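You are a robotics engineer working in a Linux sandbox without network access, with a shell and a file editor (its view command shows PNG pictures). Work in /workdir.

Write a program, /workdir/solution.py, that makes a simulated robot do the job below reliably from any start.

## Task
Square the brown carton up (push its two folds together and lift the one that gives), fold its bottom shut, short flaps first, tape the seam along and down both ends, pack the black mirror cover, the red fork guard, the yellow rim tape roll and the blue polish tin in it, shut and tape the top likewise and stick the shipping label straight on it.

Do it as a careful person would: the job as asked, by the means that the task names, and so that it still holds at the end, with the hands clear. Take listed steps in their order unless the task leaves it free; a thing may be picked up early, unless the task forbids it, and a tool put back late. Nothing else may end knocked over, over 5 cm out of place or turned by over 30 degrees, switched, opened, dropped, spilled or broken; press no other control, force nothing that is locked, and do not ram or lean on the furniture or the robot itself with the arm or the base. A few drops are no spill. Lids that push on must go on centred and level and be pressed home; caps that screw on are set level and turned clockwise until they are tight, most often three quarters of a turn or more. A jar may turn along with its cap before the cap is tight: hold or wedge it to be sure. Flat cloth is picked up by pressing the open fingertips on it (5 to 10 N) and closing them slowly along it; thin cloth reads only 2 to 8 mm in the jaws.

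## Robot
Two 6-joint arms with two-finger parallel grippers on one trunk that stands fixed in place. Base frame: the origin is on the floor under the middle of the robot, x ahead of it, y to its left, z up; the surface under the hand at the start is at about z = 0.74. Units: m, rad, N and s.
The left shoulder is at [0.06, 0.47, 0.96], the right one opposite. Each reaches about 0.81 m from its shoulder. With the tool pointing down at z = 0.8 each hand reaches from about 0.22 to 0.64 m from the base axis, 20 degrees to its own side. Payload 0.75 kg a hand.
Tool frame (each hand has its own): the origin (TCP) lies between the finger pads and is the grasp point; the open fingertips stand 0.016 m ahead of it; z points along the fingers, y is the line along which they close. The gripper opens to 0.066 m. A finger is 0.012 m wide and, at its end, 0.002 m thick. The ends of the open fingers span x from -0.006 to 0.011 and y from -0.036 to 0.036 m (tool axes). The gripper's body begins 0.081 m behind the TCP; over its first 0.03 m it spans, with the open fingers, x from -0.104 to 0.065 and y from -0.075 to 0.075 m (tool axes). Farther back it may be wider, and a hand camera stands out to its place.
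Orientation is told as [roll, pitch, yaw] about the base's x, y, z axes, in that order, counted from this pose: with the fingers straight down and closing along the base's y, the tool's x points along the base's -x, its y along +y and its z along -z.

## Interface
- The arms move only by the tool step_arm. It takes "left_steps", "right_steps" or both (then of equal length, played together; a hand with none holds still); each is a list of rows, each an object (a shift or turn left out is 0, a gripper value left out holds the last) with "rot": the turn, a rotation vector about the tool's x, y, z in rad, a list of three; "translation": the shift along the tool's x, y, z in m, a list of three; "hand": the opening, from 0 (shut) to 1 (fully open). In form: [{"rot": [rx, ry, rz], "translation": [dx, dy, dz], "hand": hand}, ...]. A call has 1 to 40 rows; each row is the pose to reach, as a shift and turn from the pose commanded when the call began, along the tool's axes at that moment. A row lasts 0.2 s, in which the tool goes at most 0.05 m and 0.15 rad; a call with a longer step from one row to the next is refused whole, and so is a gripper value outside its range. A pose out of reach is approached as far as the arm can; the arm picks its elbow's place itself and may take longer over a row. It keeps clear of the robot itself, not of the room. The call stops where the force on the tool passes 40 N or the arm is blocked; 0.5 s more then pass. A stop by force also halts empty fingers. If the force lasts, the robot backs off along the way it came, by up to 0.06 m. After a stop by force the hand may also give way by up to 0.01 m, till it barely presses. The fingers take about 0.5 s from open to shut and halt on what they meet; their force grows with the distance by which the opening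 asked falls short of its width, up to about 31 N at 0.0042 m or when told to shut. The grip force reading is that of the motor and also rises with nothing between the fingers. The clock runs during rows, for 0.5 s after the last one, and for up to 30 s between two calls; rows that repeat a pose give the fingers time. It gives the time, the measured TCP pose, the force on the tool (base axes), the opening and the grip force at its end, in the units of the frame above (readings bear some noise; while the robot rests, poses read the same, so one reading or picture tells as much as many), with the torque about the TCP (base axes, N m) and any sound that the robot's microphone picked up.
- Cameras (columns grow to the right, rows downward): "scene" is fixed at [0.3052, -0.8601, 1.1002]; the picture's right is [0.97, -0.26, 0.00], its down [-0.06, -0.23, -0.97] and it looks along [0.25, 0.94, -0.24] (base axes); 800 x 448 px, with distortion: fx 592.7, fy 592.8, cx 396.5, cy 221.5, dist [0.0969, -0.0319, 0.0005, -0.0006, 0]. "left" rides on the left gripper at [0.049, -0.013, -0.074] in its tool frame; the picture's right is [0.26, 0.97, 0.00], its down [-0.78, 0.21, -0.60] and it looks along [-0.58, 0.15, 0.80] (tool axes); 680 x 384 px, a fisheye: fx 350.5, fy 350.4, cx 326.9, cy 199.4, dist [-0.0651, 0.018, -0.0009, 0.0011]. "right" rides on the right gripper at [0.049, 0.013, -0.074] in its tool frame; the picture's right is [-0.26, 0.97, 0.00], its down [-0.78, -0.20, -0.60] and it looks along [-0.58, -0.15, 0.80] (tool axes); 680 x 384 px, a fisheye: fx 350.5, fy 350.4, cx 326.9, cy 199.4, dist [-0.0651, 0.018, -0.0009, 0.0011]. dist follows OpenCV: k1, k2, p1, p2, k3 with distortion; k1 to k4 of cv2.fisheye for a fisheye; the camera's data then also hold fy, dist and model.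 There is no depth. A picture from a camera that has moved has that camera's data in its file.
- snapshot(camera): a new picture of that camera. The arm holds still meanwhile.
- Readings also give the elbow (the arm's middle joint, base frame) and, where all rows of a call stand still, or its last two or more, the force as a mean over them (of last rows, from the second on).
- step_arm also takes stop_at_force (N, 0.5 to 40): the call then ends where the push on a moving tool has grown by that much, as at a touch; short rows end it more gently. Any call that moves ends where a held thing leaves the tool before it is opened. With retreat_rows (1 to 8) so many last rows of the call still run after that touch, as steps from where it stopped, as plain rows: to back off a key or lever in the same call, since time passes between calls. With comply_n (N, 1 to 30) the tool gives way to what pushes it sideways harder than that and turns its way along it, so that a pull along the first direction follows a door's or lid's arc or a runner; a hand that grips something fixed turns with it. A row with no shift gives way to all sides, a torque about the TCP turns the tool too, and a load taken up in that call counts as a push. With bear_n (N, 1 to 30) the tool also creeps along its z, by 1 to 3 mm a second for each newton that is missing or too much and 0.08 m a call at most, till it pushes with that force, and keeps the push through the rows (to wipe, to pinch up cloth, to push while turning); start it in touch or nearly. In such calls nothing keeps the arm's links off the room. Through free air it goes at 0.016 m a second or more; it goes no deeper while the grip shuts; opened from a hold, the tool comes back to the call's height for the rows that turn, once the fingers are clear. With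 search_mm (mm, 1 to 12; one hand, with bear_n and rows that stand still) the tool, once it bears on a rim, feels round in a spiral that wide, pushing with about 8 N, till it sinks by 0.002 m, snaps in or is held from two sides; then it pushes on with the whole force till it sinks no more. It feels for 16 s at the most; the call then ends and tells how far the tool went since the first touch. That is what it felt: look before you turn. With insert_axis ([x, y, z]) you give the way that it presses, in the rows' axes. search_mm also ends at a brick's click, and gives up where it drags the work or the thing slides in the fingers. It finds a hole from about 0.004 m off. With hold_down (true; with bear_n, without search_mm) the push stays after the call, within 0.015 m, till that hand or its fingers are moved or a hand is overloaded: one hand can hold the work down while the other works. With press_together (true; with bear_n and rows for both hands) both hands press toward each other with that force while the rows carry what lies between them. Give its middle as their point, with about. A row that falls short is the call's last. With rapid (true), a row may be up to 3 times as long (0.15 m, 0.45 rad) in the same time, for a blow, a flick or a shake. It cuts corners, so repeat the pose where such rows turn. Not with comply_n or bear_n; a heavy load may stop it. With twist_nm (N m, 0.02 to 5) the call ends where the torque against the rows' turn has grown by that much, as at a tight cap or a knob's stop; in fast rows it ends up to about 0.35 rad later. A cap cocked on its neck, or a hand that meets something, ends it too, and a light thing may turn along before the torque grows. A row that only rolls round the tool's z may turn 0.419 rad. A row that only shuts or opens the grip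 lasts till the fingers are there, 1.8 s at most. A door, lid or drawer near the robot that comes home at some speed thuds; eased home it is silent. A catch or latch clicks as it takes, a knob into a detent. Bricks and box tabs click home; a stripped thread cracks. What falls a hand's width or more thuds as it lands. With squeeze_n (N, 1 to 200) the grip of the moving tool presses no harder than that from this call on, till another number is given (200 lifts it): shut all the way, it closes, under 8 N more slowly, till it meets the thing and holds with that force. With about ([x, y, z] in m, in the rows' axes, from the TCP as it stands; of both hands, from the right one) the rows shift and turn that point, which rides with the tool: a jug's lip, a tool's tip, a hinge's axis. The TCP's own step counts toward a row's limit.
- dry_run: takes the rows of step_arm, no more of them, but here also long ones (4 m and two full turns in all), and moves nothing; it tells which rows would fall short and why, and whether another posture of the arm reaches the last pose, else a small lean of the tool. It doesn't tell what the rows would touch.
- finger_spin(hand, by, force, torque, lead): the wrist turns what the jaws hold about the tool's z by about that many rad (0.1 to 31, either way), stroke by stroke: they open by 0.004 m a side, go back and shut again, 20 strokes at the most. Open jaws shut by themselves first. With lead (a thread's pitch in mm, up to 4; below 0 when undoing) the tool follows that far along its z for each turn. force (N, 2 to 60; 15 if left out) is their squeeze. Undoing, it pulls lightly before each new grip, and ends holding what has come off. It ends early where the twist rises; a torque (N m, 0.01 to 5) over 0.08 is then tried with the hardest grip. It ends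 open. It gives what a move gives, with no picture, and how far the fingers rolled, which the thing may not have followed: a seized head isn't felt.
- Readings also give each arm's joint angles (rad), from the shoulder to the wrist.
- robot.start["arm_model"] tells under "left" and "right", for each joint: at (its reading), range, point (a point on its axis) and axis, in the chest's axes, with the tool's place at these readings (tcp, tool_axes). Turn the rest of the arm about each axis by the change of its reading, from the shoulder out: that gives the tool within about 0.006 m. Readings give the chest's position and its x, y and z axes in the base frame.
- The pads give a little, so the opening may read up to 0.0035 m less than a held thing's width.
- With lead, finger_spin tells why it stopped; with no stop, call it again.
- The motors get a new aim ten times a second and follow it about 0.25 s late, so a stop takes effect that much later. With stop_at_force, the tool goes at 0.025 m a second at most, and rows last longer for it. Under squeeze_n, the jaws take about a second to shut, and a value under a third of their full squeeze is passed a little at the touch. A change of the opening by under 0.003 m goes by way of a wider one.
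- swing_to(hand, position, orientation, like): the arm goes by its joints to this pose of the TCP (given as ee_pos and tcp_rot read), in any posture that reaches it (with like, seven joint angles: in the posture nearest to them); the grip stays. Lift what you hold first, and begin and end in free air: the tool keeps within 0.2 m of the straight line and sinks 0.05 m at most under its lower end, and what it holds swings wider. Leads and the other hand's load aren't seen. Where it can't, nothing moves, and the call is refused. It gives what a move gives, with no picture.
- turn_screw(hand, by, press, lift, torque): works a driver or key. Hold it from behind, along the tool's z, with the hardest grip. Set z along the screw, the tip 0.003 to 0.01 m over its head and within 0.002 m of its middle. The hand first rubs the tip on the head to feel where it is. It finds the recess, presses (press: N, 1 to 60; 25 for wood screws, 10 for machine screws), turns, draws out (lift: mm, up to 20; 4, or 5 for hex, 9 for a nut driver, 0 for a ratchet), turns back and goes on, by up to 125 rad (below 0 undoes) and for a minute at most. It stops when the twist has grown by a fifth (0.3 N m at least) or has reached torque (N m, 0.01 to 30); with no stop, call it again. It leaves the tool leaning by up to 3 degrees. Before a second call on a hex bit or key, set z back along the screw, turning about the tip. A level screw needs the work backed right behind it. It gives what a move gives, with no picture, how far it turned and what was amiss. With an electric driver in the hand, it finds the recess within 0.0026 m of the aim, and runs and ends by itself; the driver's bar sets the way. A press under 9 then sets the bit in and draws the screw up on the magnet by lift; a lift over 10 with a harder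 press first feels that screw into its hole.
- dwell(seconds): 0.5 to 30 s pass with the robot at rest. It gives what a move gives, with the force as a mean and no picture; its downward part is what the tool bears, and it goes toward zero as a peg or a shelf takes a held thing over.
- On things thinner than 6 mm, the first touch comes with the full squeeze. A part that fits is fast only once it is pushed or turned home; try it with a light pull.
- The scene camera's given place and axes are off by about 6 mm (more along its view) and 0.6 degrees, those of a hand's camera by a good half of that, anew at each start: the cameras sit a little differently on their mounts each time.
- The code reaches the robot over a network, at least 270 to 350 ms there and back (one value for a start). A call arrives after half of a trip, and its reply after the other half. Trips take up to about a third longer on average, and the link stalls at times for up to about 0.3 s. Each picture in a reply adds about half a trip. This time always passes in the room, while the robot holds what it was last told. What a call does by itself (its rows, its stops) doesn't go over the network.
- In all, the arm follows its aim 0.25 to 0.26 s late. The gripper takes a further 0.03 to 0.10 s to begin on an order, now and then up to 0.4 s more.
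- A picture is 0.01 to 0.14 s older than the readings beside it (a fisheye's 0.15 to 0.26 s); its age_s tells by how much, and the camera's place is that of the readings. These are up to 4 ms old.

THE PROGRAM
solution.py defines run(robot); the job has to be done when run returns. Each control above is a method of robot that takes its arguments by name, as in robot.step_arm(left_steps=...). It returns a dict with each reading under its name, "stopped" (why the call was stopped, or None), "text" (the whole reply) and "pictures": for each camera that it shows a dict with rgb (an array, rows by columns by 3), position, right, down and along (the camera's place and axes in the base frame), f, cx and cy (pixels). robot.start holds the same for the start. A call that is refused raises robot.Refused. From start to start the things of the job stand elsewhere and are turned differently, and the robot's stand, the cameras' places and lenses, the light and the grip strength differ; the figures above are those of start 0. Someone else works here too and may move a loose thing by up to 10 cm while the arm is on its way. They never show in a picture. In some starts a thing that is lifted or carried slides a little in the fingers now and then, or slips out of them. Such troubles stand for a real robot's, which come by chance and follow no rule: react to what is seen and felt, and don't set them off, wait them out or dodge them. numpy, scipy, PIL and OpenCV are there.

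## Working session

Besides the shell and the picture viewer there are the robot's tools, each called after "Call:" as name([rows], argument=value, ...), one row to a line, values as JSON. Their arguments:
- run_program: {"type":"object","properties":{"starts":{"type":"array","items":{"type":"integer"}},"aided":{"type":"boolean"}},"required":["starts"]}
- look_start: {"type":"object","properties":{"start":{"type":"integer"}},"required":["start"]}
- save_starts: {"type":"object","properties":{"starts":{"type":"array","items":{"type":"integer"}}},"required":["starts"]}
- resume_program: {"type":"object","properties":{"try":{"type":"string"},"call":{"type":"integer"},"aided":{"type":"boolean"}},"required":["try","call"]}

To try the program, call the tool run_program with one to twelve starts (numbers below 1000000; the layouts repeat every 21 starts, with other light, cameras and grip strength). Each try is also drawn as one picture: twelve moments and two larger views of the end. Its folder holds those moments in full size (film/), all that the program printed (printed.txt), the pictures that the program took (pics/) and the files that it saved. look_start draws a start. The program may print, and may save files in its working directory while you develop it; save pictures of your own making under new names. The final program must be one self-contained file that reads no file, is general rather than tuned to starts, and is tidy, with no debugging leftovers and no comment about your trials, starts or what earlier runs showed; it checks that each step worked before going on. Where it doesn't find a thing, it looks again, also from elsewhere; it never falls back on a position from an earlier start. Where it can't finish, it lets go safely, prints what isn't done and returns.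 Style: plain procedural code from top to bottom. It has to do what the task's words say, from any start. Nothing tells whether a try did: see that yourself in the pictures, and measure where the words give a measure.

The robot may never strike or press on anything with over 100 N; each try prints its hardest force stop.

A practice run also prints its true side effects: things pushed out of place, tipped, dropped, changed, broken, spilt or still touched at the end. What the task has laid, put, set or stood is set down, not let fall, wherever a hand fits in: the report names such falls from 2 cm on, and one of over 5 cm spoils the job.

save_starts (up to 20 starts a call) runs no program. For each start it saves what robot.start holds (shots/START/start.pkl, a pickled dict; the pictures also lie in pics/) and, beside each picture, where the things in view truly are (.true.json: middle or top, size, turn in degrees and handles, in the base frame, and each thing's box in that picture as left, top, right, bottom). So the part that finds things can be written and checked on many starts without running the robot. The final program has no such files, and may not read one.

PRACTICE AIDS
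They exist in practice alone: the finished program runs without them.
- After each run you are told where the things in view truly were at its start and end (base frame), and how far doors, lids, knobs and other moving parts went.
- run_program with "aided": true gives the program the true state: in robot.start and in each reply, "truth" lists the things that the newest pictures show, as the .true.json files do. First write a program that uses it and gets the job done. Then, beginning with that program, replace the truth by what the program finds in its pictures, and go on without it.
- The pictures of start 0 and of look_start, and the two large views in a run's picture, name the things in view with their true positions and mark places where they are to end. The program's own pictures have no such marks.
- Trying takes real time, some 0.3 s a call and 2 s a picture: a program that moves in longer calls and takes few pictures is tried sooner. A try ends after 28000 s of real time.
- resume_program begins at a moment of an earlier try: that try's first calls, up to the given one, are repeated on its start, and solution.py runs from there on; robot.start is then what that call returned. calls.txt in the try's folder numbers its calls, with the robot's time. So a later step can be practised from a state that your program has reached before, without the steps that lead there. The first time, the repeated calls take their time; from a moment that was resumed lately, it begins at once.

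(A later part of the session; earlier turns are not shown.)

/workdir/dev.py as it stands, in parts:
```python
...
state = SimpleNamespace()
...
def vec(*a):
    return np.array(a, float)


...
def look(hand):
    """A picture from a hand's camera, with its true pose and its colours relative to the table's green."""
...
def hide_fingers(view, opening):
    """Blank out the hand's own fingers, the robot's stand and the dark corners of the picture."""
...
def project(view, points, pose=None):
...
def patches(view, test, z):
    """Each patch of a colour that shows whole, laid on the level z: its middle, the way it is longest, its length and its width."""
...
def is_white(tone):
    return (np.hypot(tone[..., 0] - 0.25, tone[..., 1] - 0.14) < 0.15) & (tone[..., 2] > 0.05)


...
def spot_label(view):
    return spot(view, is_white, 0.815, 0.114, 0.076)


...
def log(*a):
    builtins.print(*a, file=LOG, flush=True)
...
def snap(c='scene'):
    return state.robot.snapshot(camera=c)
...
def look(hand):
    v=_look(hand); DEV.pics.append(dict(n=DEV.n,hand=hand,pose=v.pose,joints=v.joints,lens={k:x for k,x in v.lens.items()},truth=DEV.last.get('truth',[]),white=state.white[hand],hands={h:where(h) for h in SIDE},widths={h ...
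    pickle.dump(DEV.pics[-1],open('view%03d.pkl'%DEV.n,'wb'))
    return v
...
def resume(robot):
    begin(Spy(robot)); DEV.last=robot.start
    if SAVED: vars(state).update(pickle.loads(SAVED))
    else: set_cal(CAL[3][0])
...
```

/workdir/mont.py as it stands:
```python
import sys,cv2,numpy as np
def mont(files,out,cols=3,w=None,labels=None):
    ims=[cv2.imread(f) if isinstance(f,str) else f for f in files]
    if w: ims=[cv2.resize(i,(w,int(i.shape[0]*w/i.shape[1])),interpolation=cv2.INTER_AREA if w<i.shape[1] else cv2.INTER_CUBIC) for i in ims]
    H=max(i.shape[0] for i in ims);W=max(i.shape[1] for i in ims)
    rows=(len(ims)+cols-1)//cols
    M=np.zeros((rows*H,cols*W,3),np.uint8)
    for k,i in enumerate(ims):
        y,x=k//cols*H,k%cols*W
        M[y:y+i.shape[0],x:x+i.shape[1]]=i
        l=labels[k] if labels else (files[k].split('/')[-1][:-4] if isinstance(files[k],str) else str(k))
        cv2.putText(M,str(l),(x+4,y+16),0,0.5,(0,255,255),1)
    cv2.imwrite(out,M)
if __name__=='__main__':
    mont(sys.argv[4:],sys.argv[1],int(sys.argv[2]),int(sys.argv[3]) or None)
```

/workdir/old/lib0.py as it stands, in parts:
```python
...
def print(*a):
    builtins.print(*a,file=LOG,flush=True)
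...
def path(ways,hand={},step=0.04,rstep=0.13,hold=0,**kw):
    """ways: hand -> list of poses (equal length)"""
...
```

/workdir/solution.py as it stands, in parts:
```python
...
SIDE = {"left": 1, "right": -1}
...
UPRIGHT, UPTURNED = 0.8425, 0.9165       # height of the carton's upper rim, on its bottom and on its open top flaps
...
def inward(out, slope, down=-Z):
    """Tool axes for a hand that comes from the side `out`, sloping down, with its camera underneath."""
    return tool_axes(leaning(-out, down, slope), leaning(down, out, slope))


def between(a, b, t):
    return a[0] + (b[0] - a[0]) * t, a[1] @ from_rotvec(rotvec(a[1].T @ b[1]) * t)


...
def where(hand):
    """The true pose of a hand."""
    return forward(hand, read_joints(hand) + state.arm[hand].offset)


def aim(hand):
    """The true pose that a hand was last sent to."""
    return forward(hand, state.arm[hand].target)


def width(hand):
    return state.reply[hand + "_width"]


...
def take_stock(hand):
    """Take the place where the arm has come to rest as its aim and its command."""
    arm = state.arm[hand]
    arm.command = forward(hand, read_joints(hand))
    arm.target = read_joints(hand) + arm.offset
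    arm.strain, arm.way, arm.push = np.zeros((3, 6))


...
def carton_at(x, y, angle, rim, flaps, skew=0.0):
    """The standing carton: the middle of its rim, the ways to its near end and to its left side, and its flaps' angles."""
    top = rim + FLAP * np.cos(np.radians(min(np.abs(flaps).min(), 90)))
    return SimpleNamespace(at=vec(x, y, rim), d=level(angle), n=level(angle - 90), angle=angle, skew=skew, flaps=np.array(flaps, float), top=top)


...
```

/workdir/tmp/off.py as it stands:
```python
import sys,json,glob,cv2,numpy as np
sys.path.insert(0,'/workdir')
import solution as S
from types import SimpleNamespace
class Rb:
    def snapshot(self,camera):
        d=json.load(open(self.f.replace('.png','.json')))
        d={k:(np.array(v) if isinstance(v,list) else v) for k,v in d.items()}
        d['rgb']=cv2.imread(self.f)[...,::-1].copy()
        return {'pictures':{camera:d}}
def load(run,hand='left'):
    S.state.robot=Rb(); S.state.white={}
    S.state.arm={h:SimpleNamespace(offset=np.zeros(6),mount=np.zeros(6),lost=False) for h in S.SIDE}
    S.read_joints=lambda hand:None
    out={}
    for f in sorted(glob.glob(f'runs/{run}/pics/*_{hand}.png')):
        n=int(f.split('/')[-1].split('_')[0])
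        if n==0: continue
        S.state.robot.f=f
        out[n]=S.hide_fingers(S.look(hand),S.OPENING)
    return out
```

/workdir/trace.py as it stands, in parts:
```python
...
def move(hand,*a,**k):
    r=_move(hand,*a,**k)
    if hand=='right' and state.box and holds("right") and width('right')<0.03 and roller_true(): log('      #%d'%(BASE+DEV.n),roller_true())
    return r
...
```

View /workdir/tmp/m.png

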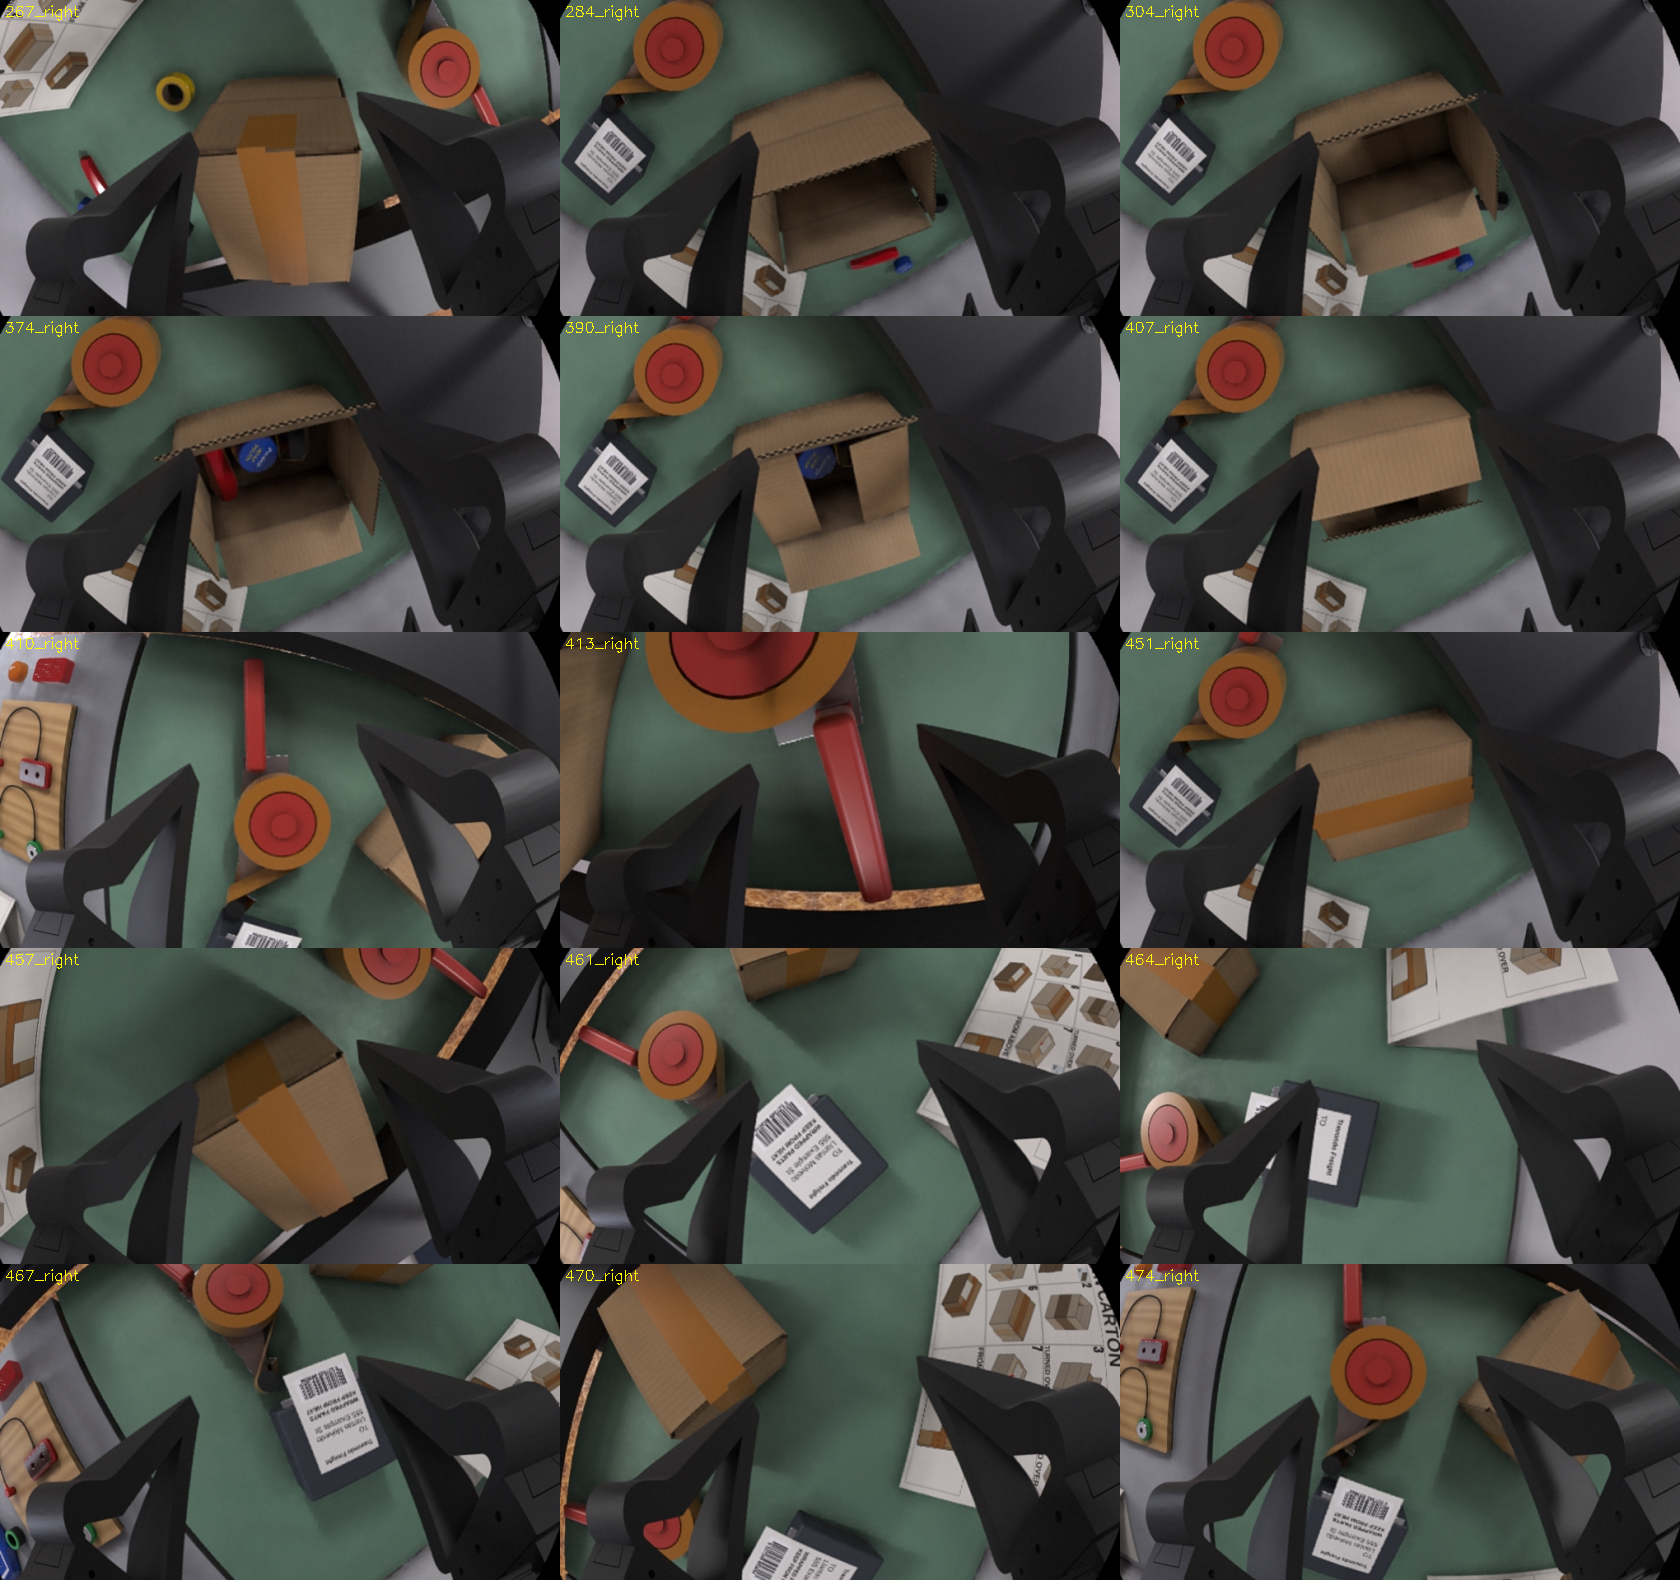

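```bash
cd /workdir && cat > tmp/t1.py <<'E'
import sys; sys.path.insert(0,'/workdir/tmp')
from off import *
V=load('089_start341','right')
print(S.state.white)
ims=[]
for n in (284,451,461,467,474):
    v=V[n]
    px=S.project(v,S.vec(0.56,-0.274,0.815))[0].astype(int)
    t=v.tone[max(px[1]-25,0):px[1]+25,px[0]-25:px[0]+25].reshape(-1,3)
    t=t[t[:,2]>0.2]
    print(n,px,np.percentile(t,[10,50,90],axis=0).round(2).tolist() if len(t) else None)
    print([(p.at.round(3),round(p.length,3),round(p.width,3)) for p in S.patches(v,S.is_white,0.815)])
    im=v.rgb[...,::-1].astype(np.uint8).copy(); im[S.is_white(v.tone)]=(255,0,255); ims.append(im)
from mont import mont
mont(ims,'tmp/m.png',3,560)
E
python3 tmp/t1.py
```

```text
{'right': array([-0.2236948 , -0.12540913,  4.6547832 ], dtype=float32)}
284 [ 55 180] [[0.24, 0.13, 0.27], [0.25, 0.14, 0.46], [0.25, 0.15, 0.57]]
[(array([ 0.577, -0.265,  0.815]), 0.123, 0.08)]
451 [ 64 197] [[0.24, 0.14, 0.26], [0.25, 0.14, 0.45], [0.26, 0.15, 0.58]]
[]
461 [289 238] [[0.25, 0.13, 0.31], [0.25, 0.14, 0.57], [0.25, 0.14, 0.69]]
[(array([ 0.564, -0.277,  0.815]), 0.111, 0.075)]
467 [415 179] [[0.25, 0.13, 0.27], [0.25, 0.14, 0.48], [0.25, 0.14, 0.57]]
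[]
474 [285 324] [[0.25, 0.13, 0.28], [0.25, 0.14, 0.47], [0.25, 0.14, 0.57]]
[(array([ 0.559, -0.276,  0.815]), 0.114, 0.08), (array([ 0.522, -0.613,  0.815]), 0.025, 0.022), (array([ 0.411, -0.62 ,  0.815]), 0.047, 0.013)]
```

View /workdir/tmp/m.png

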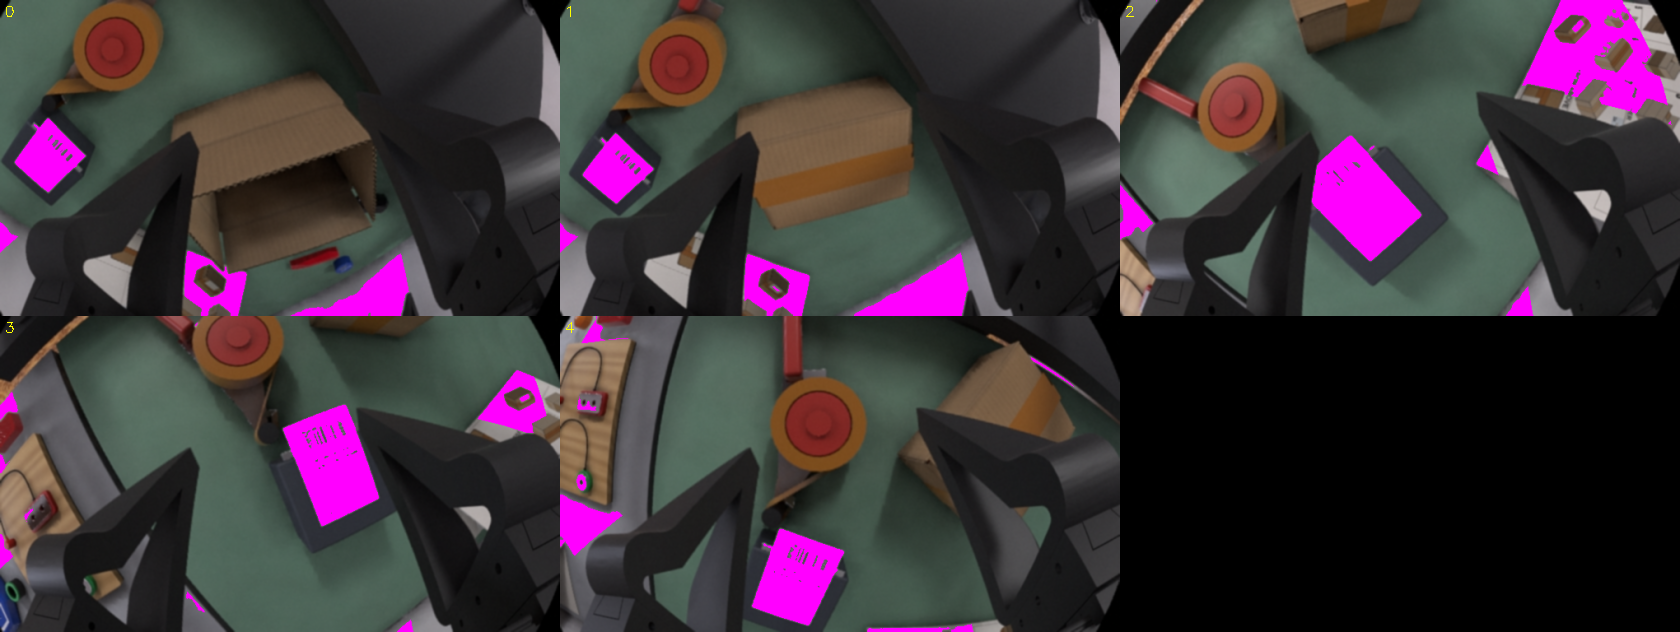

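```bash
cd /workdir && cat tmp/cal.py; cat mk; cat src/z_dev.py | head -120
```

```text
# offline calibration from a final-build run -> state pickle
from off import *
import pickle,os
run=sys.argv[1]
S.state.robot=Rb(); S.state.white={}
S.state.arm={h:SimpleNamespace(offset=np.zeros(6),mount=np.zeros(6),lost=False,target=np.zeros(6)) for h in S.SIDE}
S.read_joints=lambda hand:None
fs=[f for f in sorted(glob.glob(f'runs/{run}/pics/*.png')) if not os.path.basename(f).startswith('000')][:16]
V=[]
for f in fs:
    S.state.robot.f=f; V.append(S.look('left' if 'left' in f else 'right'))
place=S.rough_place(V[:4], S.TABLE + 0.01, (0.179, 0.125), range(30, 151, 3))
print(place,S.fit_arms(V[4:],place))
st=dict(white=S.state.white,arm=S.state.arm,gun_home=None,gun_out=False,box=S.carton_at(0.362,-0.02,158,S.UPRIGHT,[0,0,-37,-37]))
pickle.dump(st,open(f'runs/{run}/state_0.pkl','wb'))
print({h:np.degrees(a.offset).round(2) for h,a in S.state.arm.items()})
#!/bin/bash
# ./mk [run call]
cd /workdir; cat src/[a-y]*.py src/z_dev.py > dev.py; cat dev.py trace.py exp.py > solution.py
if [ -n "$1" ]; then python3 - $1 $2 >> solution.py <<'PY'
import sys,glob
f=glob.glob('runs/%s/state_%s.pkl'%tuple(sys.argv[1:3]))
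print('BASE=%s'%sys.argv[2])
if f: print('SAVED=%r'%open(f[0],'rb').read())
else: print('no saved state',file=sys.stderr)
PY
fi
python3 -m py_compile solution.py


# ================= DEV ONLY
import builtins, pickle, time
np.set_printoptions(precision=3, suppress=True, linewidth=170)
LOG = open('log.txt', 'w') if __name__ != 'dev' else None
def log(*a):
    builtins.print(*a, file=LOG, flush=True)
DEV = SimpleNamespace(n=0, verbose=True, pics=[], servo=[])
class Spy:
    def __init__(self, robot): self.r = robot; self.start = robot.start; self.Refused = robot.Refused
    def __getattr__(self, name):
        def call(**kw):
            try: r = getattr(self.r, name)(**kw)
            except self.Refused as e:
                log('   !! #%d refused'%(BASE+DEV.n), name, str(e)[:300], np.round(kw.get('like',0),2)); raise
            DEV.n += 1; DEV.last = r
            keep={k:v for k,v in vars(state).items() if k not in ('robot','reply') and not k.startswith('view')}
            pickle.dump(keep,open('state_%d.pkl'%(BASE+DEV.n),'wb'))
            extra = [l for l in r['text'].split('\n') if not l.startswith(('t:', 'left_', 'right_', 'chest', 'left joints', 'right joints', 'taken', 'stops so far'))]
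            if getattr(DEV,'quiet',0): extra=[l for l in extra if not l.startswith('heard')]
            if extra and name != 'snapshot': log('   !! #%d' % (BASE+DEV.n), extra)
            return r
        return call
def truth(r=None):
    return {t['name'].replace('brown carton ', ''): t for t in (r or DEV.last).get('truth', [])}
def show(tag='', what=('wall', 'flap', 'carton', 'gun'), hands='lr'):
    out = []
    for n, t in sorted(truth().items()):
        if not any(w in n for w in what) or "leaflet" in n: continue
        if 'now' in t: out.append('%s %d' % (''.join(w[0] for w in n.split()).upper(), t['now']))
        else: out.append('%s %s y%d t%s' % (n.split()[-1], t.get('centre', t.get('top')), t['yaw'], t.get('tilt')))
    hs = []
    for h in SIDE:
        if h[0] in hands: hs.append('%s e%s F%s w%.0f' % (h[0].upper(), ((where(h)[0] - aim(h)[0]) * 1000).round(0).astype(int), np.round(state.reply[h + '_ft_force']).astype(int), width(h) * 1000))
    log('#%d %s' % (BASE+DEV.n, tag), ' '.join(hs), '|', ', '.join(out))
def snap(c='scene'):
    return state.robot.snapshot(camera=c)
def set_cal(cal):
    for h in SIDE:
        a = state.arm[h]; a.offset, a.mount = np.radians(cal[h][:6]), np.array(cal[h][6:]) / 1000; a.target = a.target + a.offset
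def get_cal():
    return {h: np.r_[np.degrees(state.arm[h].offset), state.arm[h].mount * 1000].round(2).tolist() for h in SIDE}

_play=play
def play(c,g,o):
    r=_play(c,g,o)
    if r:
        for h in c:
            a=state.arm[h]; DEV.servo.append((h,read_joints(h),inverse(h,a.command,a.target),a.way.copy(),np.r_[state.reply[h+'_ft_force'],state.reply[h+'_moment']]))
        pickle.dump(DEV.servo,open('servo.pkl','wb'))
    return r
_look=look
def look(hand):
    v=_look(hand); DEV.pics.append(dict(n=DEV.n,hand=hand,pose=v.pose,joints=v.joints,lens={k:x for k,x in v.lens.items()},truth=DEV.last.get('truth',[]),white=state.white[hand],hands={h:where(h) for h in SIDE},widths={h:width(h) for h in SIDE}))
    pickle.dump(DEV.pics[-1],open('view%03d.pkl'%DEV.n,'wb'))
    return v
def load_view(f):
    d=pickle.load(open(f,'rb')); v=SimpleNamespace(**d)
    v.rgb = cv2.GaussianBlur(v.lens["rgb"].astype(np.float32), (0, 0), 0.8)
    logs = np.log(cv2.GaussianBlur(v.rgb, (0, 0), 0.9) + 4)
    v.tone = (np.dstack([logs[..., 0] - logs[..., 1], logs[..., 2] - logs[..., 1], logs[..., 1]])-v.white).astype(np.float32)
    v.T={t['name'].replace('brown carton ', ''): t for t in v.truth}
    return v
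def cs(d): return np.cos(np.radians(d)),np.sin(np.radians(d))
def theta():
    T=truth()
    for n in ('right wall','left wall'):
        if n in T: return T[n]['now']
    return 180-T['back wall']['now'] if 'back wall' in T else -1
def tips(opening):
    return np.array([[x,s*(0.033*opening+t),0.016] for x in(-0.001,0.0094) for s in(1,-1) for t in (0,0.002)])
def onfloor(point,R,p,opening):
    """point above p, lowest fingertip corner at p's height"""
    pose=placed(point,R,p); low=(tips(opening)@R.T)[:,2].min()+pose[0][2]
    return pose[0]+Z*(p[2]-low),R

SAVED=None; BASE=0
def resume(robot):
    begin(Spy(robot)); DEV.last=robot.start
    if SAVED: vars(state).update(pickle.loads(SAVED))
    else: set_cal(CAL[3][0])
def compliance(hand,q=None):
    q=state.arm[hand].target if q is None else q
    p=forward(hand,q)[0]; J=np.array([forward(hand,q+1e-5*e)[0]-p for e in np.eye(6)]).T/1e-5
    return J@np.diag(1/STIFFNESS)@J.T
```

```bash
cd /workdir && python3 tmp/cal.py 089_start341 && python3 tmp/cal.py 089_start343 && cat > tmp/t1.py <<'E'
import sys; sys.path.insert(0,'/workdir/tmp')
from off import *
import pickle
run='089_start341'
st=pickle.load(open(f'runs/{run}/state_0.pkl','rb'))
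S.state.robot=Rb(); S.state.white=st['white']; S.state.arm=st['arm']; S.read_joints=lambda h:None
for f in sorted(glob.glob(f'runs/{run}/pics/*.png')):
    h='left' if 'left' in f else 'right'
    if '000_' in f: continue
    S.state.robot.f=f
    v=S.hide_fingers(S.look(h),S.OPENING)
    P=[(p.at.round(3).tolist(),round(p.length,3),round(p.width,3)) for p in S.patches(v,S.is_white,0.815) if np.linalg.norm(p.at-S.vec(0.56,-0.274,0.815))<0.08]
    if P or 'right' in f: print(f[-13:],P,bool(S.spot_label(v)))
E
python3 tmp/t1.py; cat src/a_base.py
```

```text
[3.05e-01 5.00e-03 9.30e+01] [3.16514231e-01 1.53922485e-02 8.87183788e+01]
{'left': array([ 0.34,  0.18, -0.2 , -0.69, -0.77,  0.  ]), 'right': array([-1.26, -0.64,  0.49,  2.49, -0.28,  1.06])}
[ 3.8e-01 -1.0e-02  9.0e+01] [ 3.78202766e-01 -7.23397283e-03  8.64699479e+01]
{'left': array([ 1.59,  0.29, -0.02, -3.96, -0.92, -1.46]), 'right': array([-0.08,  0.08, -0.  ,  0.58,  0.05,  1.58])}
006_right.png [] False
009_right.png [] False
030_right.png [] False
032_right.png [] False
035_right.png [] False
037_right.png [] False
040_right.png [] False
042_right.png [] False
065_right.png [] False
071_right.png [] False
089_right.png [] False
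095_right.png [] False
/117_left.png [([0.605, -0.287, 0.815], 0.081, 0.042)] False
118_right.png [([0.561, -0.279, 0.815], 0.116, 0.088)] True
/141_left.png [([0.609, -0.293, 0.815], 0.088, 0.046)] False
142_right.png [([0.562, -0.277, 0.815], 0.117, 0.096)] True
156_right.png [([0.56, -0.28, 0.815], 0.117, 0.088)] True
176_right.png [([0.561, -0.278, 0.815], 0.116, 0.083)] True
/192_left.png [([0.564, -0.28, 0.815], 0.119, 0.084)] True
193_right.png [([0.56, -0.279, 0.815], 0.117, 0.089)] True
/210_left.png [([0.564, -0.281, 0.815], 0.121, 0.086)] True
211_right.png [([0.56, -0.28, 0.815], 0.117, 0.089)] True
214_right.png [] False
218_right.png [] False
221_right.png [] False
/260_left.png [([0.563, -0.282, 0.815], 0.123, 0.092)] True
261_right.png [([0.56, -0.281, 0.815], 0.117, 0.089)] True
/264_left.png [([0.564, -0.28, 0.815], 0.123, 0.081)] True
267_right.png [] False
/283_left.png [([0.579, -0.284, 0.815], 0.093, 0.082)] False
284_right.png [([0.56, -0.277, 0.815], 0.116, 0.08)] True
/303_left.png [([0.575, -0.283, 0.815], 0.099, 0.082)] False
304_right.png [([0.561, -0.28, 0.815], 0.117, 0.089)] True
/373_left.png [([0.57, -0.284, 0.815], 0.109, 0.087)] True
374_right.png [([0.56, -0.278, 0.815], 0.116, 0.082)] True
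/389_left.png [([0.563, -0.28, 0.815], 0.122, 0.086)] True
390_right.png [([0.56, -0.28, 0.815], 0.117, 0.088)] True
/406_left.png [([0.563, -0.283, 0.815], 0.123, 0.093)] True
407_right.png [([0.56, -0.28, 0.815], 0.116, 0.087)] True
410_right.png [] False
413_right.png [] False
/450_left.png [([0.563, -0.28, 0.815], 0.122, 0.086)] True
451_right.png [([0.56, -0.277, 0.815], 0.116, 0.08)] True
457_right.png [] False
461_right.png [] False
464_right.png [] False
467_right.png [] False
470_right.png [] False
474_right.png [] False
"""Square a flat carton up, fold and tape its bottom, pack four things, fold and tape its top, and label it."""
from functools import partial
from itertools import combinations, product
from types import SimpleNamespace

import cv2
import numpy as np
from scipy.optimize import least_squares
from scipy.spatial.transform import Rotation

X, Y, Z = np.eye(3)
SIDE = {"left": 1, "right": -1}
TABLE, NEAR_EDGE = 0.74, 0.31            # the table's height, and how far out its near edge may lie
STAND_FRONT, STAND_TOP = 0.177, 0.833    # the plate that carries the arms and overhangs the table
LONG, SHORT = 0.105, 0.075               # half the carton's inner length and width
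CARD, FLAP = 0.0035, 0.075               # the card's thickness and a flap's length
UPRIGHT, UPTURNED = 0.8425, 0.9165       # height of the carton's upper rim, on its bottom and on its open top flaps
GUN_ROLL, GUN_ROLLER, GUN_HANDLE = np.array([[0.0345, 0.0095, 0], [0.1415, -0.049, 0], [-0.089, -0.018, 0]])    # x to its nose, z along its hub
GUN_WEIGHT = 3.7
DRAWN = 0.035                            # how far behind its place the gun's nose leaves the table and meets it again
CANT = 4                                 # degrees by which the gun leans against its seat in the hand while it pulls down an end
INSET = 0.018                            # how far from the middle of its folds the hands take the flat carton
HIDDEN = -4.0                            # brightness below which a pixel stands for something that is not in view
CELL = 0.005
MAP_X, MAP_Y = np.arange(0.05, 0.85, CELL), np.arange(-0.55, 0.7, CELL)
DOWN = np.diag([-1.0, 1.0, -1.0])        # tool axes with the fingers straight down
ROLLED = np.diag([-1.0, -1.0, 1.0])      # half a turn about the fingers
OPENING = 0.066
TIP, CAMERA_EDGE, BACK_EDGE = np.array([[0.0042, 0, 0.016], [0.0094, 0, 0.016], [-0.001, 0, 0.016]])    # the fingers' ends
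HAND_BLOCKS = np.array([[[-0.012, -0.05, -0.04], [0.014, 0.05, 0.016]], [[-0.035, -0.075, -0.111], [0.035, 0.075, -0.04]],
                        [[0.035, -0.03, -0.1], [0.065, 0.03, -0.066]], [[-0.113, -0.025, -0.14], [-0.06, 0.025, -0.094]],
                        [[-0.035, -0.035, -0.23], [0.035, 0.035, -0.111]]])       # fingers, rail, camera, bracket, wrist
JOINT_RANGE = np.array([[-3.0, 3.0], [-1.78, 1.19], [0.33, 3.07], [-3.0, 3.0], [-1.8, 2.16], [-3.0, 3.0]])
FRICTION = np.radians([0.25, 0.48, 0.47, 0.12, 0.11, 0.28])     # how far each joint trails its command
STIFFNESS = np.array([66.0, 220.0, 195.0, 45.0, 80.0, 8.0])     # N m per rad
SAG = np.array([0.0, 6.8, 6.0, 2.0, 2.0, 0.0])                  # N at the tool that each joint's servo does not carry

state = SimpleNamespace()


class Trouble(Exception):
    """A step that did not work and cannot be mended."""


# ---------------------------------------------------------------- geometry

def vec(*a):
    return np.array(a, float)


def unit(v):
    return np.asarray(v, float) / np.linalg.norm(v)


def turn(axis, degrees):
    return Rotation.from_rotvec(unit(axis) * np.radians(degrees)).as_matrix()


def rotvec(R):
    return Rotation.from_matrix(R).as_rotvec()


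def from_rotvec(v):
    return Rotation.from_rotvec(v).as_matrix()


def heading(v):
    return np.degrees(np.arctan2(v[1], v[0]))


def level(degrees):
    return leaning(X, Y, degrees)


def leaning(a, b, degrees):
    """The direction a, leant toward b."""
    return a * np.cos(np.radians(degrees)) + b * np.sin(np.radians(degrees))


def wrap(degrees, period=360):
    return (degrees + period / 2) % period - period / 2


def tool_axes(along, x):
    """Tool axes with the fingers along `along` and the camera's side toward `x`."""
    z = unit(along)
    y = unit(np.cross(z, x))
    return np.column_stack([np.cross(y, z), y, z])


def inward(out, slope, down=-Z):
    """Tool axes for a hand that comes from the side `out`, sloping down, with its camera underneath."""
    return tool_axes(leaning(-out, down, slope), leaning(down, out, slope))


def between(a, b, t):
    return a[0] + (b[0] - a[0]) * t, a[1] @ from_rotvec(rotvec(a[1].T @ b[1]) * t)


def placed(point, R, target):
    """The tool pose with axes R that has `point` (tool frame) at `target`."""
    return target - R @ point, R


def shifted(pose, by):
    return pose[0] + by, pose[1]


# ---------------------------------------------------------------- kinematics

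def spin_z(a):
    return np.array([[np.cos(a), -np.sin(a), 0], [np.sin(a), np.cos(a), 0], [0, 0, 1]])


def spin_y(a):
    return np.array([[np.cos(a), 0, np.sin(a)], [0, 1, 0], [-np.sin(a), 0, np.cos(a)]])


def forward(hand, q):
    s = SIDE[hand]
    R = spin_z(-s * q[0]) @ spin_y(q[1])
    p = vec(0.06, 0.47 * s, 0.96) + R @ vec(0.0595, 0, 0.3)
    R = R @ spin_y(q[2])
    p = p + 0.3 * R[:, 2]
    R = R @ spin_z(-s * q[3]) @ spin_y(q[4]) @ spin_z(-s * q[5])
    return p + 0.1997 * R[:, 2], R


def flipped(q):
    """The same pose with the wrist bent the other way."""
    return q * vec(1, 1, 1, 1, -1, 1) + vec(0, 0, 0, np.pi, 0, np.pi)


def inverse(hand, pose, near=None):
    """Joint angles for a pose (the arm stretched where it is too far), wrist posture nearest to `near`."""
    p, R = pose
    s = SIDE[hand]
    w = p - 0.1997 * R[:, 2] - vec(0.06, 0.47 * s, 0.96)
    waist, out = np.arctan2(w[1], w[0]), np.hypot(w[0], w[1])
    upper, crank = np.hypot(0.0595, 0.3), np.arctan2(0.0595, 0.3)
    bend = np.arccos(np.clip((w @ w - upper ** 2 - 0.09) / (0.6 * upper), -1, 1))
    shoulder = np.arctan2(out, w[2]) - np.arctan2(0.3 * np.sin(bend), upper + 0.3 * np.cos(bend)) - crank
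    M = (spin_z(waist) @ spin_y(shoulder + bend + crank)).T @ R
    q = vec(-s * waist, shoulder, bend + crank, -s * np.arctan2(M[1, 2], M[0, 2]),
            np.arccos(np.clip(M[2, 2], -1, 1)), -s * np.arctan2(M[2, 1], -M[2, 0]))
    if near is None:
        return q
    options = [near + wrap(o - near, 2 * np.pi) for o in (q, flipped(q))]
    return min(options, key=lambda o: np.abs(o - near).sum())


def strain(hand, q, push):
    """How far the command must lead each joint to carry the arm and to exert this force and torque."""
    p, R = forward(hand, q)
    moved = [forward(hand, q + 1e-5 * e) for e in np.eye(6)]
    levers = np.array([[*(a - p), *(B @ R.T)[[2, 0, 1], [1, 2, 0]]] for a, B in moved]) / 1e-5
    return (levers @ push + levers[:, 2] * SAG) / STIFFNESS


def firmest(hand, pose):
    """The largest multiple of a pose's force that the soft arm exerts before the robot takes it for blocked."""
    q = inverse(hand, pose[:2])
    return 0.045 / np.linalg.norm(forward(hand, q + strain(hand, q, wrench(pose[2])) - strain(hand, q, wrench()))[0] - pose[0])


def wrench(push=()):
    """A force, or a force and a torque, as six numbers."""
    return np.r_[push, np.zeros(6)][:6]


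def joint_room(q):
    """How far the joints are from their ends; below 0 the pose is out of reach."""
    return min((q - JOINT_RANGE[:, 0]).min(), (JOINT_RANGE[:, 1] - q).min())


# ---------------------------------------------------------------- motion

def read_joints(hand):
    reply = state.reply
    pose = np.array(reply[hand + "_ee_pos"]), Rotation.from_euler("xyz", reply[hand + "_tcp_rot"]).as_matrix() @ DOWN
    return inverse(hand, pose, np.delete(np.array(reply[hand + "_joint angles"]), 2))


def where(hand):
    """The true pose of a hand."""
    return forward(hand, read_joints(hand) + state.arm[hand].offset)


def aim(hand):
    """The true pose that a hand was last sent to."""
    return forward(hand, state.arm[hand].target)


def width(hand):
    return state.reply[hand + "_width"]


def holds(hand):
    """Whether the fingers, told to shut, have something thick between them."""
    return width(hand) > 0.012 and not state.arm[hand].lost


def lag(hand):
    """How far a hand is from where it was sent."""
    return np.linalg.norm(where(hand)[0] - aim(hand)[0])


def begin(robot):
    state.robot, state.reply, state.white, state.box = robot, robot.start, {}, None
    state.arm = {hand: SimpleNamespace(offset=np.zeros(6), mount=np.zeros(6), lost=False) for hand in SIDE}
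    for hand in SIDE:
        take_stock(hand)


def take_stock(hand):
    """Take the place where the arm has come to rest as its aim and its command."""
    arm = state.arm[hand]
    arm.command = forward(hand, read_joints(hand))
    arm.target = read_joints(hand) + arm.offset
    arm.strain, arm.way, arm.push = np.zeros((3, 6))


def lead(hand, pose, push, near=None):
    """The command that brings the soft joints to a true pose, pushing with a force there."""
    arm = state.arm[hand]
    q = inverse(hand, pose, near)
    bend = strain(hand, q, push)
    arm.way = np.clip(arm.way + (q + bend - arm.target - arm.strain) / np.radians(0.12), -1, 1)
    arm.target, arm.strain, arm.push = q, bend, push
    return q + bend - arm.offset + FRICTION * arm.way


def joint_path(hand, poses, near):
    """Joint angles along a list of poses, begun in the posture nearest to `near`."""
    path = [inverse(hand, poses[0][:2], near)]
    for a, b in zip(poses, poses[1:]):
        parts = 1 + int(np.linalg.norm(rotvec(a[1].T @ b[1])) / 0.2 + np.linalg.norm(b[0] - a[0]) / 0.06)
        for t in np.linspace(0, 1, parts + 1)[1:]:
            path.append(inverse(hand, between(a, b, t), path[-1]))
    return path


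def room(hand, poses):
    """The least room that the joints have along a list of poses, and the posture to begin it in."""
    q = inverse(hand, poses[0][:2])
    paths = [joint_path(hand, poses, near) for near in (q, wrap(flipped(q), 2 * np.pi))]
    return max(((min(0.3, *map(joint_room, path)), path[0]) for path in paths), key=lambda found: found[0])


def joint_way(hand, pose):
    """Poses that lead a hand to a pose by its joints, the wrist staying bent the same way."""
    now, q = state.arm[hand].target, inverse(hand, pose)
    q = q if now[4] > 0 else wrap(flipped(q), 2 * np.pi)
    return [forward(hand, on_way) for on_way in np.linspace(now, q, 2 + int(np.abs(q - now).max() / 0.2))[1:]]


def heed(reply):
    """Keep a reply, and note which hand has lost what it held."""
    state.reply = reply
    for hand, arm in state.arm.items():
        arm.lost = arm.lost or f"{hand} hand): the held thing left" in reply["text"]


def swing(hand, *poses):
    """Go by the joints through free air to the first pose, in a posture that suits the others. Tells whether the hand got there."""
    q = lead(hand, poses[0][:2], wrench(*poses[0][2:]), room(hand, poses)[1])
    state.arm[hand].command = p, R = forward(hand, q)
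    try:
        heed(state.robot.swing_to(hand=hand, position=p.tolist(), like=np.insert(q, 2, 0.0).tolist(),
                                  orientation=Rotation.from_matrix(R @ DOWN).as_euler("xyz").tolist()))
        if not state.reply["stopped"]:
            return True
    except state.robot.Refused:
        pass
    take_stock(hand)
    return False


def play(commands, grip, options):
    """Send commanded poses as rows. Returns False where the robot stopped short of them."""
    for hand in grip:
        state.arm[hand].lost = False
    for first in range(0, len(next(iter(commands.values()))), 40):
        steps = {}
        for hand, poses in commands.items():
            p0, R0 = state.arm[hand].command
            opening = {"hand": grip[hand]} if hand in grip else {}
            steps[hand + "_steps"] = [dict(rot=rotvec(R0.T @ R).tolist(), translation=(R0.T @ (p - p0)).tolist(), **opening)
                                      for p, R in poses[first:first + 40]]
            state.arm[hand].command = poses[first:first + 40][-1]
        heed(state.robot.step_arm(**steps, **options))
        if state.reply["stopped"] or "out of reach" in state.reply["text"]:
            for hand in commands:
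                take_stock(hand)
            return False
    return True


def go(ways, grip=None, pace=0.03, rest=0, **options):
    """Lead the hands side by side through lists of true poses, at `pace` metres a row.

    A pose may have a third member, the force with which the tool is to push there."""
    ways = {hand: [(*aim(hand), state.arm[hand].push)] + [(*pose[:2], wrench(*pose[2:])) for pose in way] for hand, way in ways.items()}
    commands = {hand: [] for hand in ways}
    for k in range(1, len(next(iter(ways.values())))):
        legs = {hand: way[k - 1:k + 1] for hand, way in ways.items()}
        rows = max(max((np.linalg.norm(b[0] - a[0]) + 0.002 * np.linalg.norm((b[2] - a[2])[:3])) / pace,
                       np.linalg.norm(rotvec(a[1].T @ b[1])) / min(0.11, 6 * pace)) for a, b in legs.values())
        for t in np.linspace(0, 1, max(1, int(np.ceil(rows - 1e-6))) + 1)[1:]:
            steps = {hand: (commands[hand][-1] if commands[hand] else state.arm[hand].command,
                            forward(hand, lead(hand, between(a, b, t), a[2] + (b[2] - a[2]) * t, state.arm[hand].target)))
                     for hand, (a, b) in legs.items()}
            parts = 1 + int(max(max(np.linalg.norm(b[0] - a[0]) / 0.048, np.linalg.norm(rotvec(a[1].T @ b[1])) / 0.145)
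                                for a, b in steps.values()))
            for hand, (a, b) in steps.items():
                commands[hand] += [between(a, b, (i + 1) / parts) for i in range(parts)]
    return play({hand: poses + poses[-1:] * rest for hand, poses in commands.items()}, grip or {}, options)


def move(hand, *poses, grip=None, **options):
    return go({hand: list(poses)}, None if grip is None else {hand: grip}, **options)


def set_grip(hand, opening, **options):
    return play({hand: [state.arm[hand].command]}, {hand: opening}, options)


def both(pose, *stages, **options):
    """Lead both hands through pose(side, *stage) for each stage."""
    return go({hand: [pose(s, *stage) for stage in stages] for hand, s in SIDE.items()}, **options)


def hand_points(pose):
    return pose[0] + np.array([corner for low, high in HAND_BLOCKS for corner in product(*zip(low, high))]) @ pose[1].T


def arm_points(hand, q):
    """Points on a hand and along its forearm."""
    p, R = forward(hand, q)
    wrist, forearm = p - 0.1997 * R[:, 2], spin_z(-SIDE[hand] * q[0]) @ spin_y(q[1] + q[2]) @ Z
    return np.vstack([hand_points((p, R)), np.linspace(p, wrist, 6), np.linspace(wrist, wrist - 0.3 * forearm, 8)])


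def headroom(pose):
    """How far a hand is above the things on the table, the robot's stand, the leaflet and the carton."""
    x, y, z = hand_points(pose).T
    top = np.maximum(np.where(x < 0.2, 0.85, 0.82), np.minimum(TABLE + 1.8 * (x - 0.6), 1.02) * (y > -0.13))
    if state.box:
        top = np.maximum(top, state.box.top * (np.hypot(x - state.box.at[0], y - state.box.at[1]) < 0.18))
    return (z - top).min()


def way_out(hand, pose, share):
    """Poses that lead from a pose up into free air and a share of the way to the hand's own side."""
    above = shifted(pose, Z * max(0.0, 0.015 - headroom(pose[:2])))
    return [above, shifted(above, share * (vec(0.3, 0.42 * SIDE[hand], 1.1) - above[0]))]


def plan_travel(hand, poses):
    """Ways to leave the hand's place and to enter the first pose, with a swing between them, best first."""
    other = arm_points(*[(name, arm.target) for name, arm in state.arm.items() if name != hand][0])
    plans = []
    for out, back in ((0, 0), (0.2, 0.2), (0.5, 0), (0, 0.5), (0.5, 0.5), (1, 0.5), (0.5, 1), (1, 1)):
        leave, enter = way_out(hand, aim(hand), out), way_out(hand, poses[0], back)[::-1]
        path = joint_path(hand, [aim(hand)] + leave, state.arm[hand].target)
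        spare, q = room(hand, enter + list(poses))
        swung = np.linspace(path[-1], q, 14)
        above = min(headroom(forward(hand, on_way)) for on_way in swung)
        apart = min(np.linalg.norm(arm_points(hand, on_way)[:, None] - other, axis=2).min() for on_way in swung)
        plans.append((min(above, 0) + min(apart - 0.085, 0) + min(spare, 0.03) / 4 + min(0.03, *map(joint_room, path)) / 4, leave, enter))
    return [plan[1:] for plan in sorted(plans, key=lambda plan: -round(plan[0], 3))]


def travel(hand, *poses):
    """Bring a hand through free air to the first pose, in a posture that suits the others too."""
    for leave, enter in plan_travel(hand, poses):
        if np.linalg.norm(leave[1][0] - aim(hand)[0]) > 0.002:
            move(hand, *leave, pace=0.04)
        if swing(hand, *enter, *poses):
            return np.linalg.norm(enter[0][0] - poses[0][0]) < 0.002 or move(hand, enter[1], poses[0], pace=0.04)
    raise Trouble(f"the {hand} arm finds no way")


def travel_both(pose, *stages):
    for hand, s in SIDE.items():
        travel(hand, *[pose(s, *stage) for stage in stages])


def park(hand):
    travel(hand, (vec(0.3, 0.42 * SIDE[hand], 1.04), DOWN))
```

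```bash
cd /workdir && cat trace.py | head -40; cat > exp.py <<'E'

def run(robot):
    resume(robot)
    for h in SIDE: take_stock(h)
    state.views=[]
    log(robot.start['text'])
    log(where('left'))
    snap('left'); snap('scene')
    box=carton_at(0.37,-0.02,157,UPRIGHT,[-36,-36,0,0])
    R = inward(box.n, 70)
    inside = vec(*box.at[:2], 0.776) - 0.01 * box.d - 0.025 * box.n
    a=aim('left'); high=(vec(*a[0][:2],0.96),a[1]); end=(vec(*inside[:2],0.96),R)
    for p in [between(a,high,t) for t in (0.33,0.66,1)]+[between(high,end,t) for t in (0.2,0.4,0.6,0.8,1)]:
        ok=move('left',p)
        log(ok,state.reply['t'],where('left')[0],width('left'),state.reply['left_grasp_force'])
        if not ok: log(state.reply['text']); break
    for _ in range(3):
        snap('left'); snap('scene')
E
./mk 089_start343 0 && sed -i 's/^BASE=0$/BASE=279/' solution.py && tail -c 300 solution.py | head -c 100; grep -n "^BASE" solution.py
```

```text
# ================= DEV tracing
def _fmt(x):
    if isinstance(x,SimpleNamespace):
        if hasattr(x,'flaps'): return 'box(%s a%.1f sk%.1f fl%s)'%(x.at[:2].round(4),x.angle,x.skew,x.flaps.round().astype(int))
        if hasattr(x,'handle'): return 'gun(%s a%.1f)'%(x.at[:2].round(4),x.angle)
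        if hasattr(x,'length'): return 'patch(%s h%.1f %.0fx%.0f)'%(x.at[:2].round(4),heading(x.along),x.length*1000,x.width*1000)
        return 'ns'
    if isinstance(x,tuple): return '('+', '.join(map(_fmt,x))+')'
    if isinstance(x,np.ndarray): return str(x.round(4)).replace('\n','')
    if isinstance(x,float): return '%.3f'%x
    return str(x)[:80]
def _tr(words):
    out=[]
    for n,t in sorted(truth().items()):
        if not any(w in n for w in words) or 'leaflet' in n: continue
        if 'now' in t: out.append('%s %d'%(''.join(w[0] for w in n.split()).upper(),t['now']))
        else: out.append('%s %s y%.1f t%s'%(n.split()[-1],np.array(t.get('centre',t.get('top'))),t['yaw'],t.get('tilt')))
    return ', '.join(out)
DEV.depth=0
def trace(name,words=None,enter=False,snapshot=False):
    f=globals()[name]
    def g(*a,**k):
        if enter: log('  '*DEV.depth+'> #%d t%.0f %s'%(BASE+DEV.n,DEV.last.get('t',0),name), *[x for x in a if isinstance(x,str)])
        DEV.depth+=1
        try: r=f(*a,**k)
        finally: DEV.depth-=1
        if snapshot and getattr(DEV,'snaps',0): snap()
        log('  '*DEV.depth+'< #%d %s = %s'%(BASE+DEV.n,name,_fmt(r)), '| '+_tr(words) if words else '')
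        return r
    globals()[name]=g
BOX=('wall','flap','carton')
for _n in ('square_up','turn_to','splay','fold_flaps','tape_seam','turn_over','pack','stick_label','lay_tape','take_gun','pack_one','let_go'): trace(_n,enter=True)
for _n in ('calibrate','find_standing','find_lying','fit_lying'): trace(_n,BOX)
for _n in ('choose_places','slide_flat','stand_up','push_folds','overbend','fold_short_flaps','fold_long_flaps','is_taped','shows_tape','still_there','take_label','lies_inside','return_gun','tip_over','fit_shape','agreement','give','fit_arms'): trace(_n)
trace('seek',('gun','cover','guard','roll','tin','label')); 
_sight_gun=sight_gun
def sight_gun(frame):
    r=_sight_gun(frame); t=truth().get('tape gun') or next((t for n,t in truth().items() if 'gun' in n),None)
    if r: log('      held',(r[0]*1000).round(1),'rot',np.degrees(rotvec(r[1]@settled_grip()[1].T)).round(1), t and {k:t[k] for k in t if k in ('centre','yaw','tilt','axes')})
\x94h\x06h\tK\x00\x85\x94h\x0b\x87\x94R\x94(K\x01K\x04\x85\x94h-\x89C \x00\x00\x00\x00\x00\x00\x00\x1998:BASE=279
```

Call:
resume_program(try="089_start343", call=279, aided=true)

```text
start 343: the program ran to its end; ended at 645 s after 12 calls; force stops 0; side effects: ct tape was dropped, not set down; yellow rim tape roll was let fall 18 cm into its place; picture: runs/090_start343/film.png
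truly, at the start (base frame, m): brown carton middle [0.384, 0.068, 0.742], turned -93.0 degrees; black mirror cover middle [0.372, 0.258, 0.755], turned -28.0 degrees; brown carton inside top [0.34, 0.07, 0.818], turned -93.0 degrees; red fork guard middle [0.601, 0.461, 0.753], turned -139.0 degrees; yellow rim tape roll middle [0.288, 0.433, 0.75], turned 161.0 degrees; blue polish tin middle [0.515, 0.294, 0.754], turned -144.0 degrees; shipping label middle [0.617, -0.238, 0.815], turned -116.0 degrees; brown carton back bottom flap middle [0.287, -0.077, 0.751], turned to 0.0 degrees (shut 90.0, open 0.0); brown carton front bottom flap middle [0.296, 0.073, 0.742], turned to 0.0 degrees (shut 90.0, open 0.0); brown carton left bottom flap middle [0.301, 0.103, 0.748], turned to 0.0 degrees (shut 90.0, open 0.0); brown carton right bottom flap middle [0.289, -0.107, 0.744], turned to -0.0 degrees (shut 90.0, open 0.0); brown carton back wall middle [0.376, -0.082, 0.751], turned to 178.0 degrees (shut 90.0, open 0.0); brown carton left wall middle [0.386, 0.098, 0.748], turned to 2.0 degrees (shut 90.0, open 0.0); brown carton right wall middle [0.374, -0.112, 0.744], turned to 2.0 degrees (shut 90.0, open 0.0); brown carton back top flap middle [0.464, -0.087, 0.751], turned to 0.0 degrees (shut 90.0, open 0.0); brown carton front top flap middle [0.473, 0.062, 0.742], turned to 0.0 degrees (shut 90.0, open 0.0)
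truly, at the end (base frame, m): brown carton middle [0.397, 0.052, 0.792], turned -23.0 degrees; red fork guard middle [0.437, -0.042, 0.76], turned 72.0 degrees; yellow rim tape roll middle [0.253, 0.465, 0.75], turned -20.0 degrees; blue polish tin middle [0.515, 0.294, 0.754], turned -144.0 degrees; shipping label middle [0.617, -0.238, 0.815], turned -116.0 degrees; red tape gun middle [0.412, -0.336, 0.769], turned 9.0 degrees; brown carton back top flap middle [0.336, -0.113, 0.874], turned to -36.6 degrees (shut 90.0, open 0.0); red tail lens middle [0.283, -0.665, 0.752], turned -90.0 degrees; red tail lamp middle [0.441, -0.654, 0.76], turned -90.0 degrees; red lamp lead middle [0.374, -0.708, 0.761]; brown carton front top flap middle [0.406, 0.073, 0.874], turned to -35.9 degrees (shut 90.0, open 0.0); brown carton back wall middle [0.344, -0.092, 0.792], turned to 92.4 degrees (shut 90.0, open 0.0); lead board middle [0.467, -0.692, 0.749], turned -90.0 degrees; brown carton right top flap middle [0.47, -0.061, 0.877], turned to -0.0 degrees (shut 90.0, open 0.0); orange indicator lens middle [0.283, -0.765, 0.754], turned -90.0 degrees; brown carton left top flap middle [0.272, 0.021, 0.877], turned to 0.0 degrees (shut 90.0, open 0.0)
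truly, parts that move: brown carton back bottom flap turns from 90 (shut) to 0 (open) degrees: 0 at the start, -67.5 to 90.3 on the way, 90 at the end; brown carton front bottom flap turns from 90 (shut) to 0 (open) degrees: 0 at the start, -67.5 to 90.3 on the way, 90.2 at the end; brown carton left bottom flap turns from 90 (shut) to 0 (open) degrees: 0 at the start, 0 to 149 on the way, 89.9 at the end; brown carton right bottom flap turns from 90 (shut) to 0 (open) degrees: -0 at the start, -0 to 141.5 on the way, 89.9 at the end; brown carton back wall turns from 90 (shut) to 0 (open) degrees: 178 at the start, 45 to 178 on the way, 92.4 at the end; brown carton left wall turns from 90 (shut) to 0 (open) degrees: 2 at the start, 2 to 135 on the way, 87.6 at the end; brown carton right wall turns from 90 (shut) to 0 (open) degrees: 2 at the start, 2 to 135 on the way, 87.6 at the end; brown carton back top flap turns from 90 (shut) to 0 (open) degrees: 0 at the start, -67.9 to 0.7 on the way, -36.6 at the end
```

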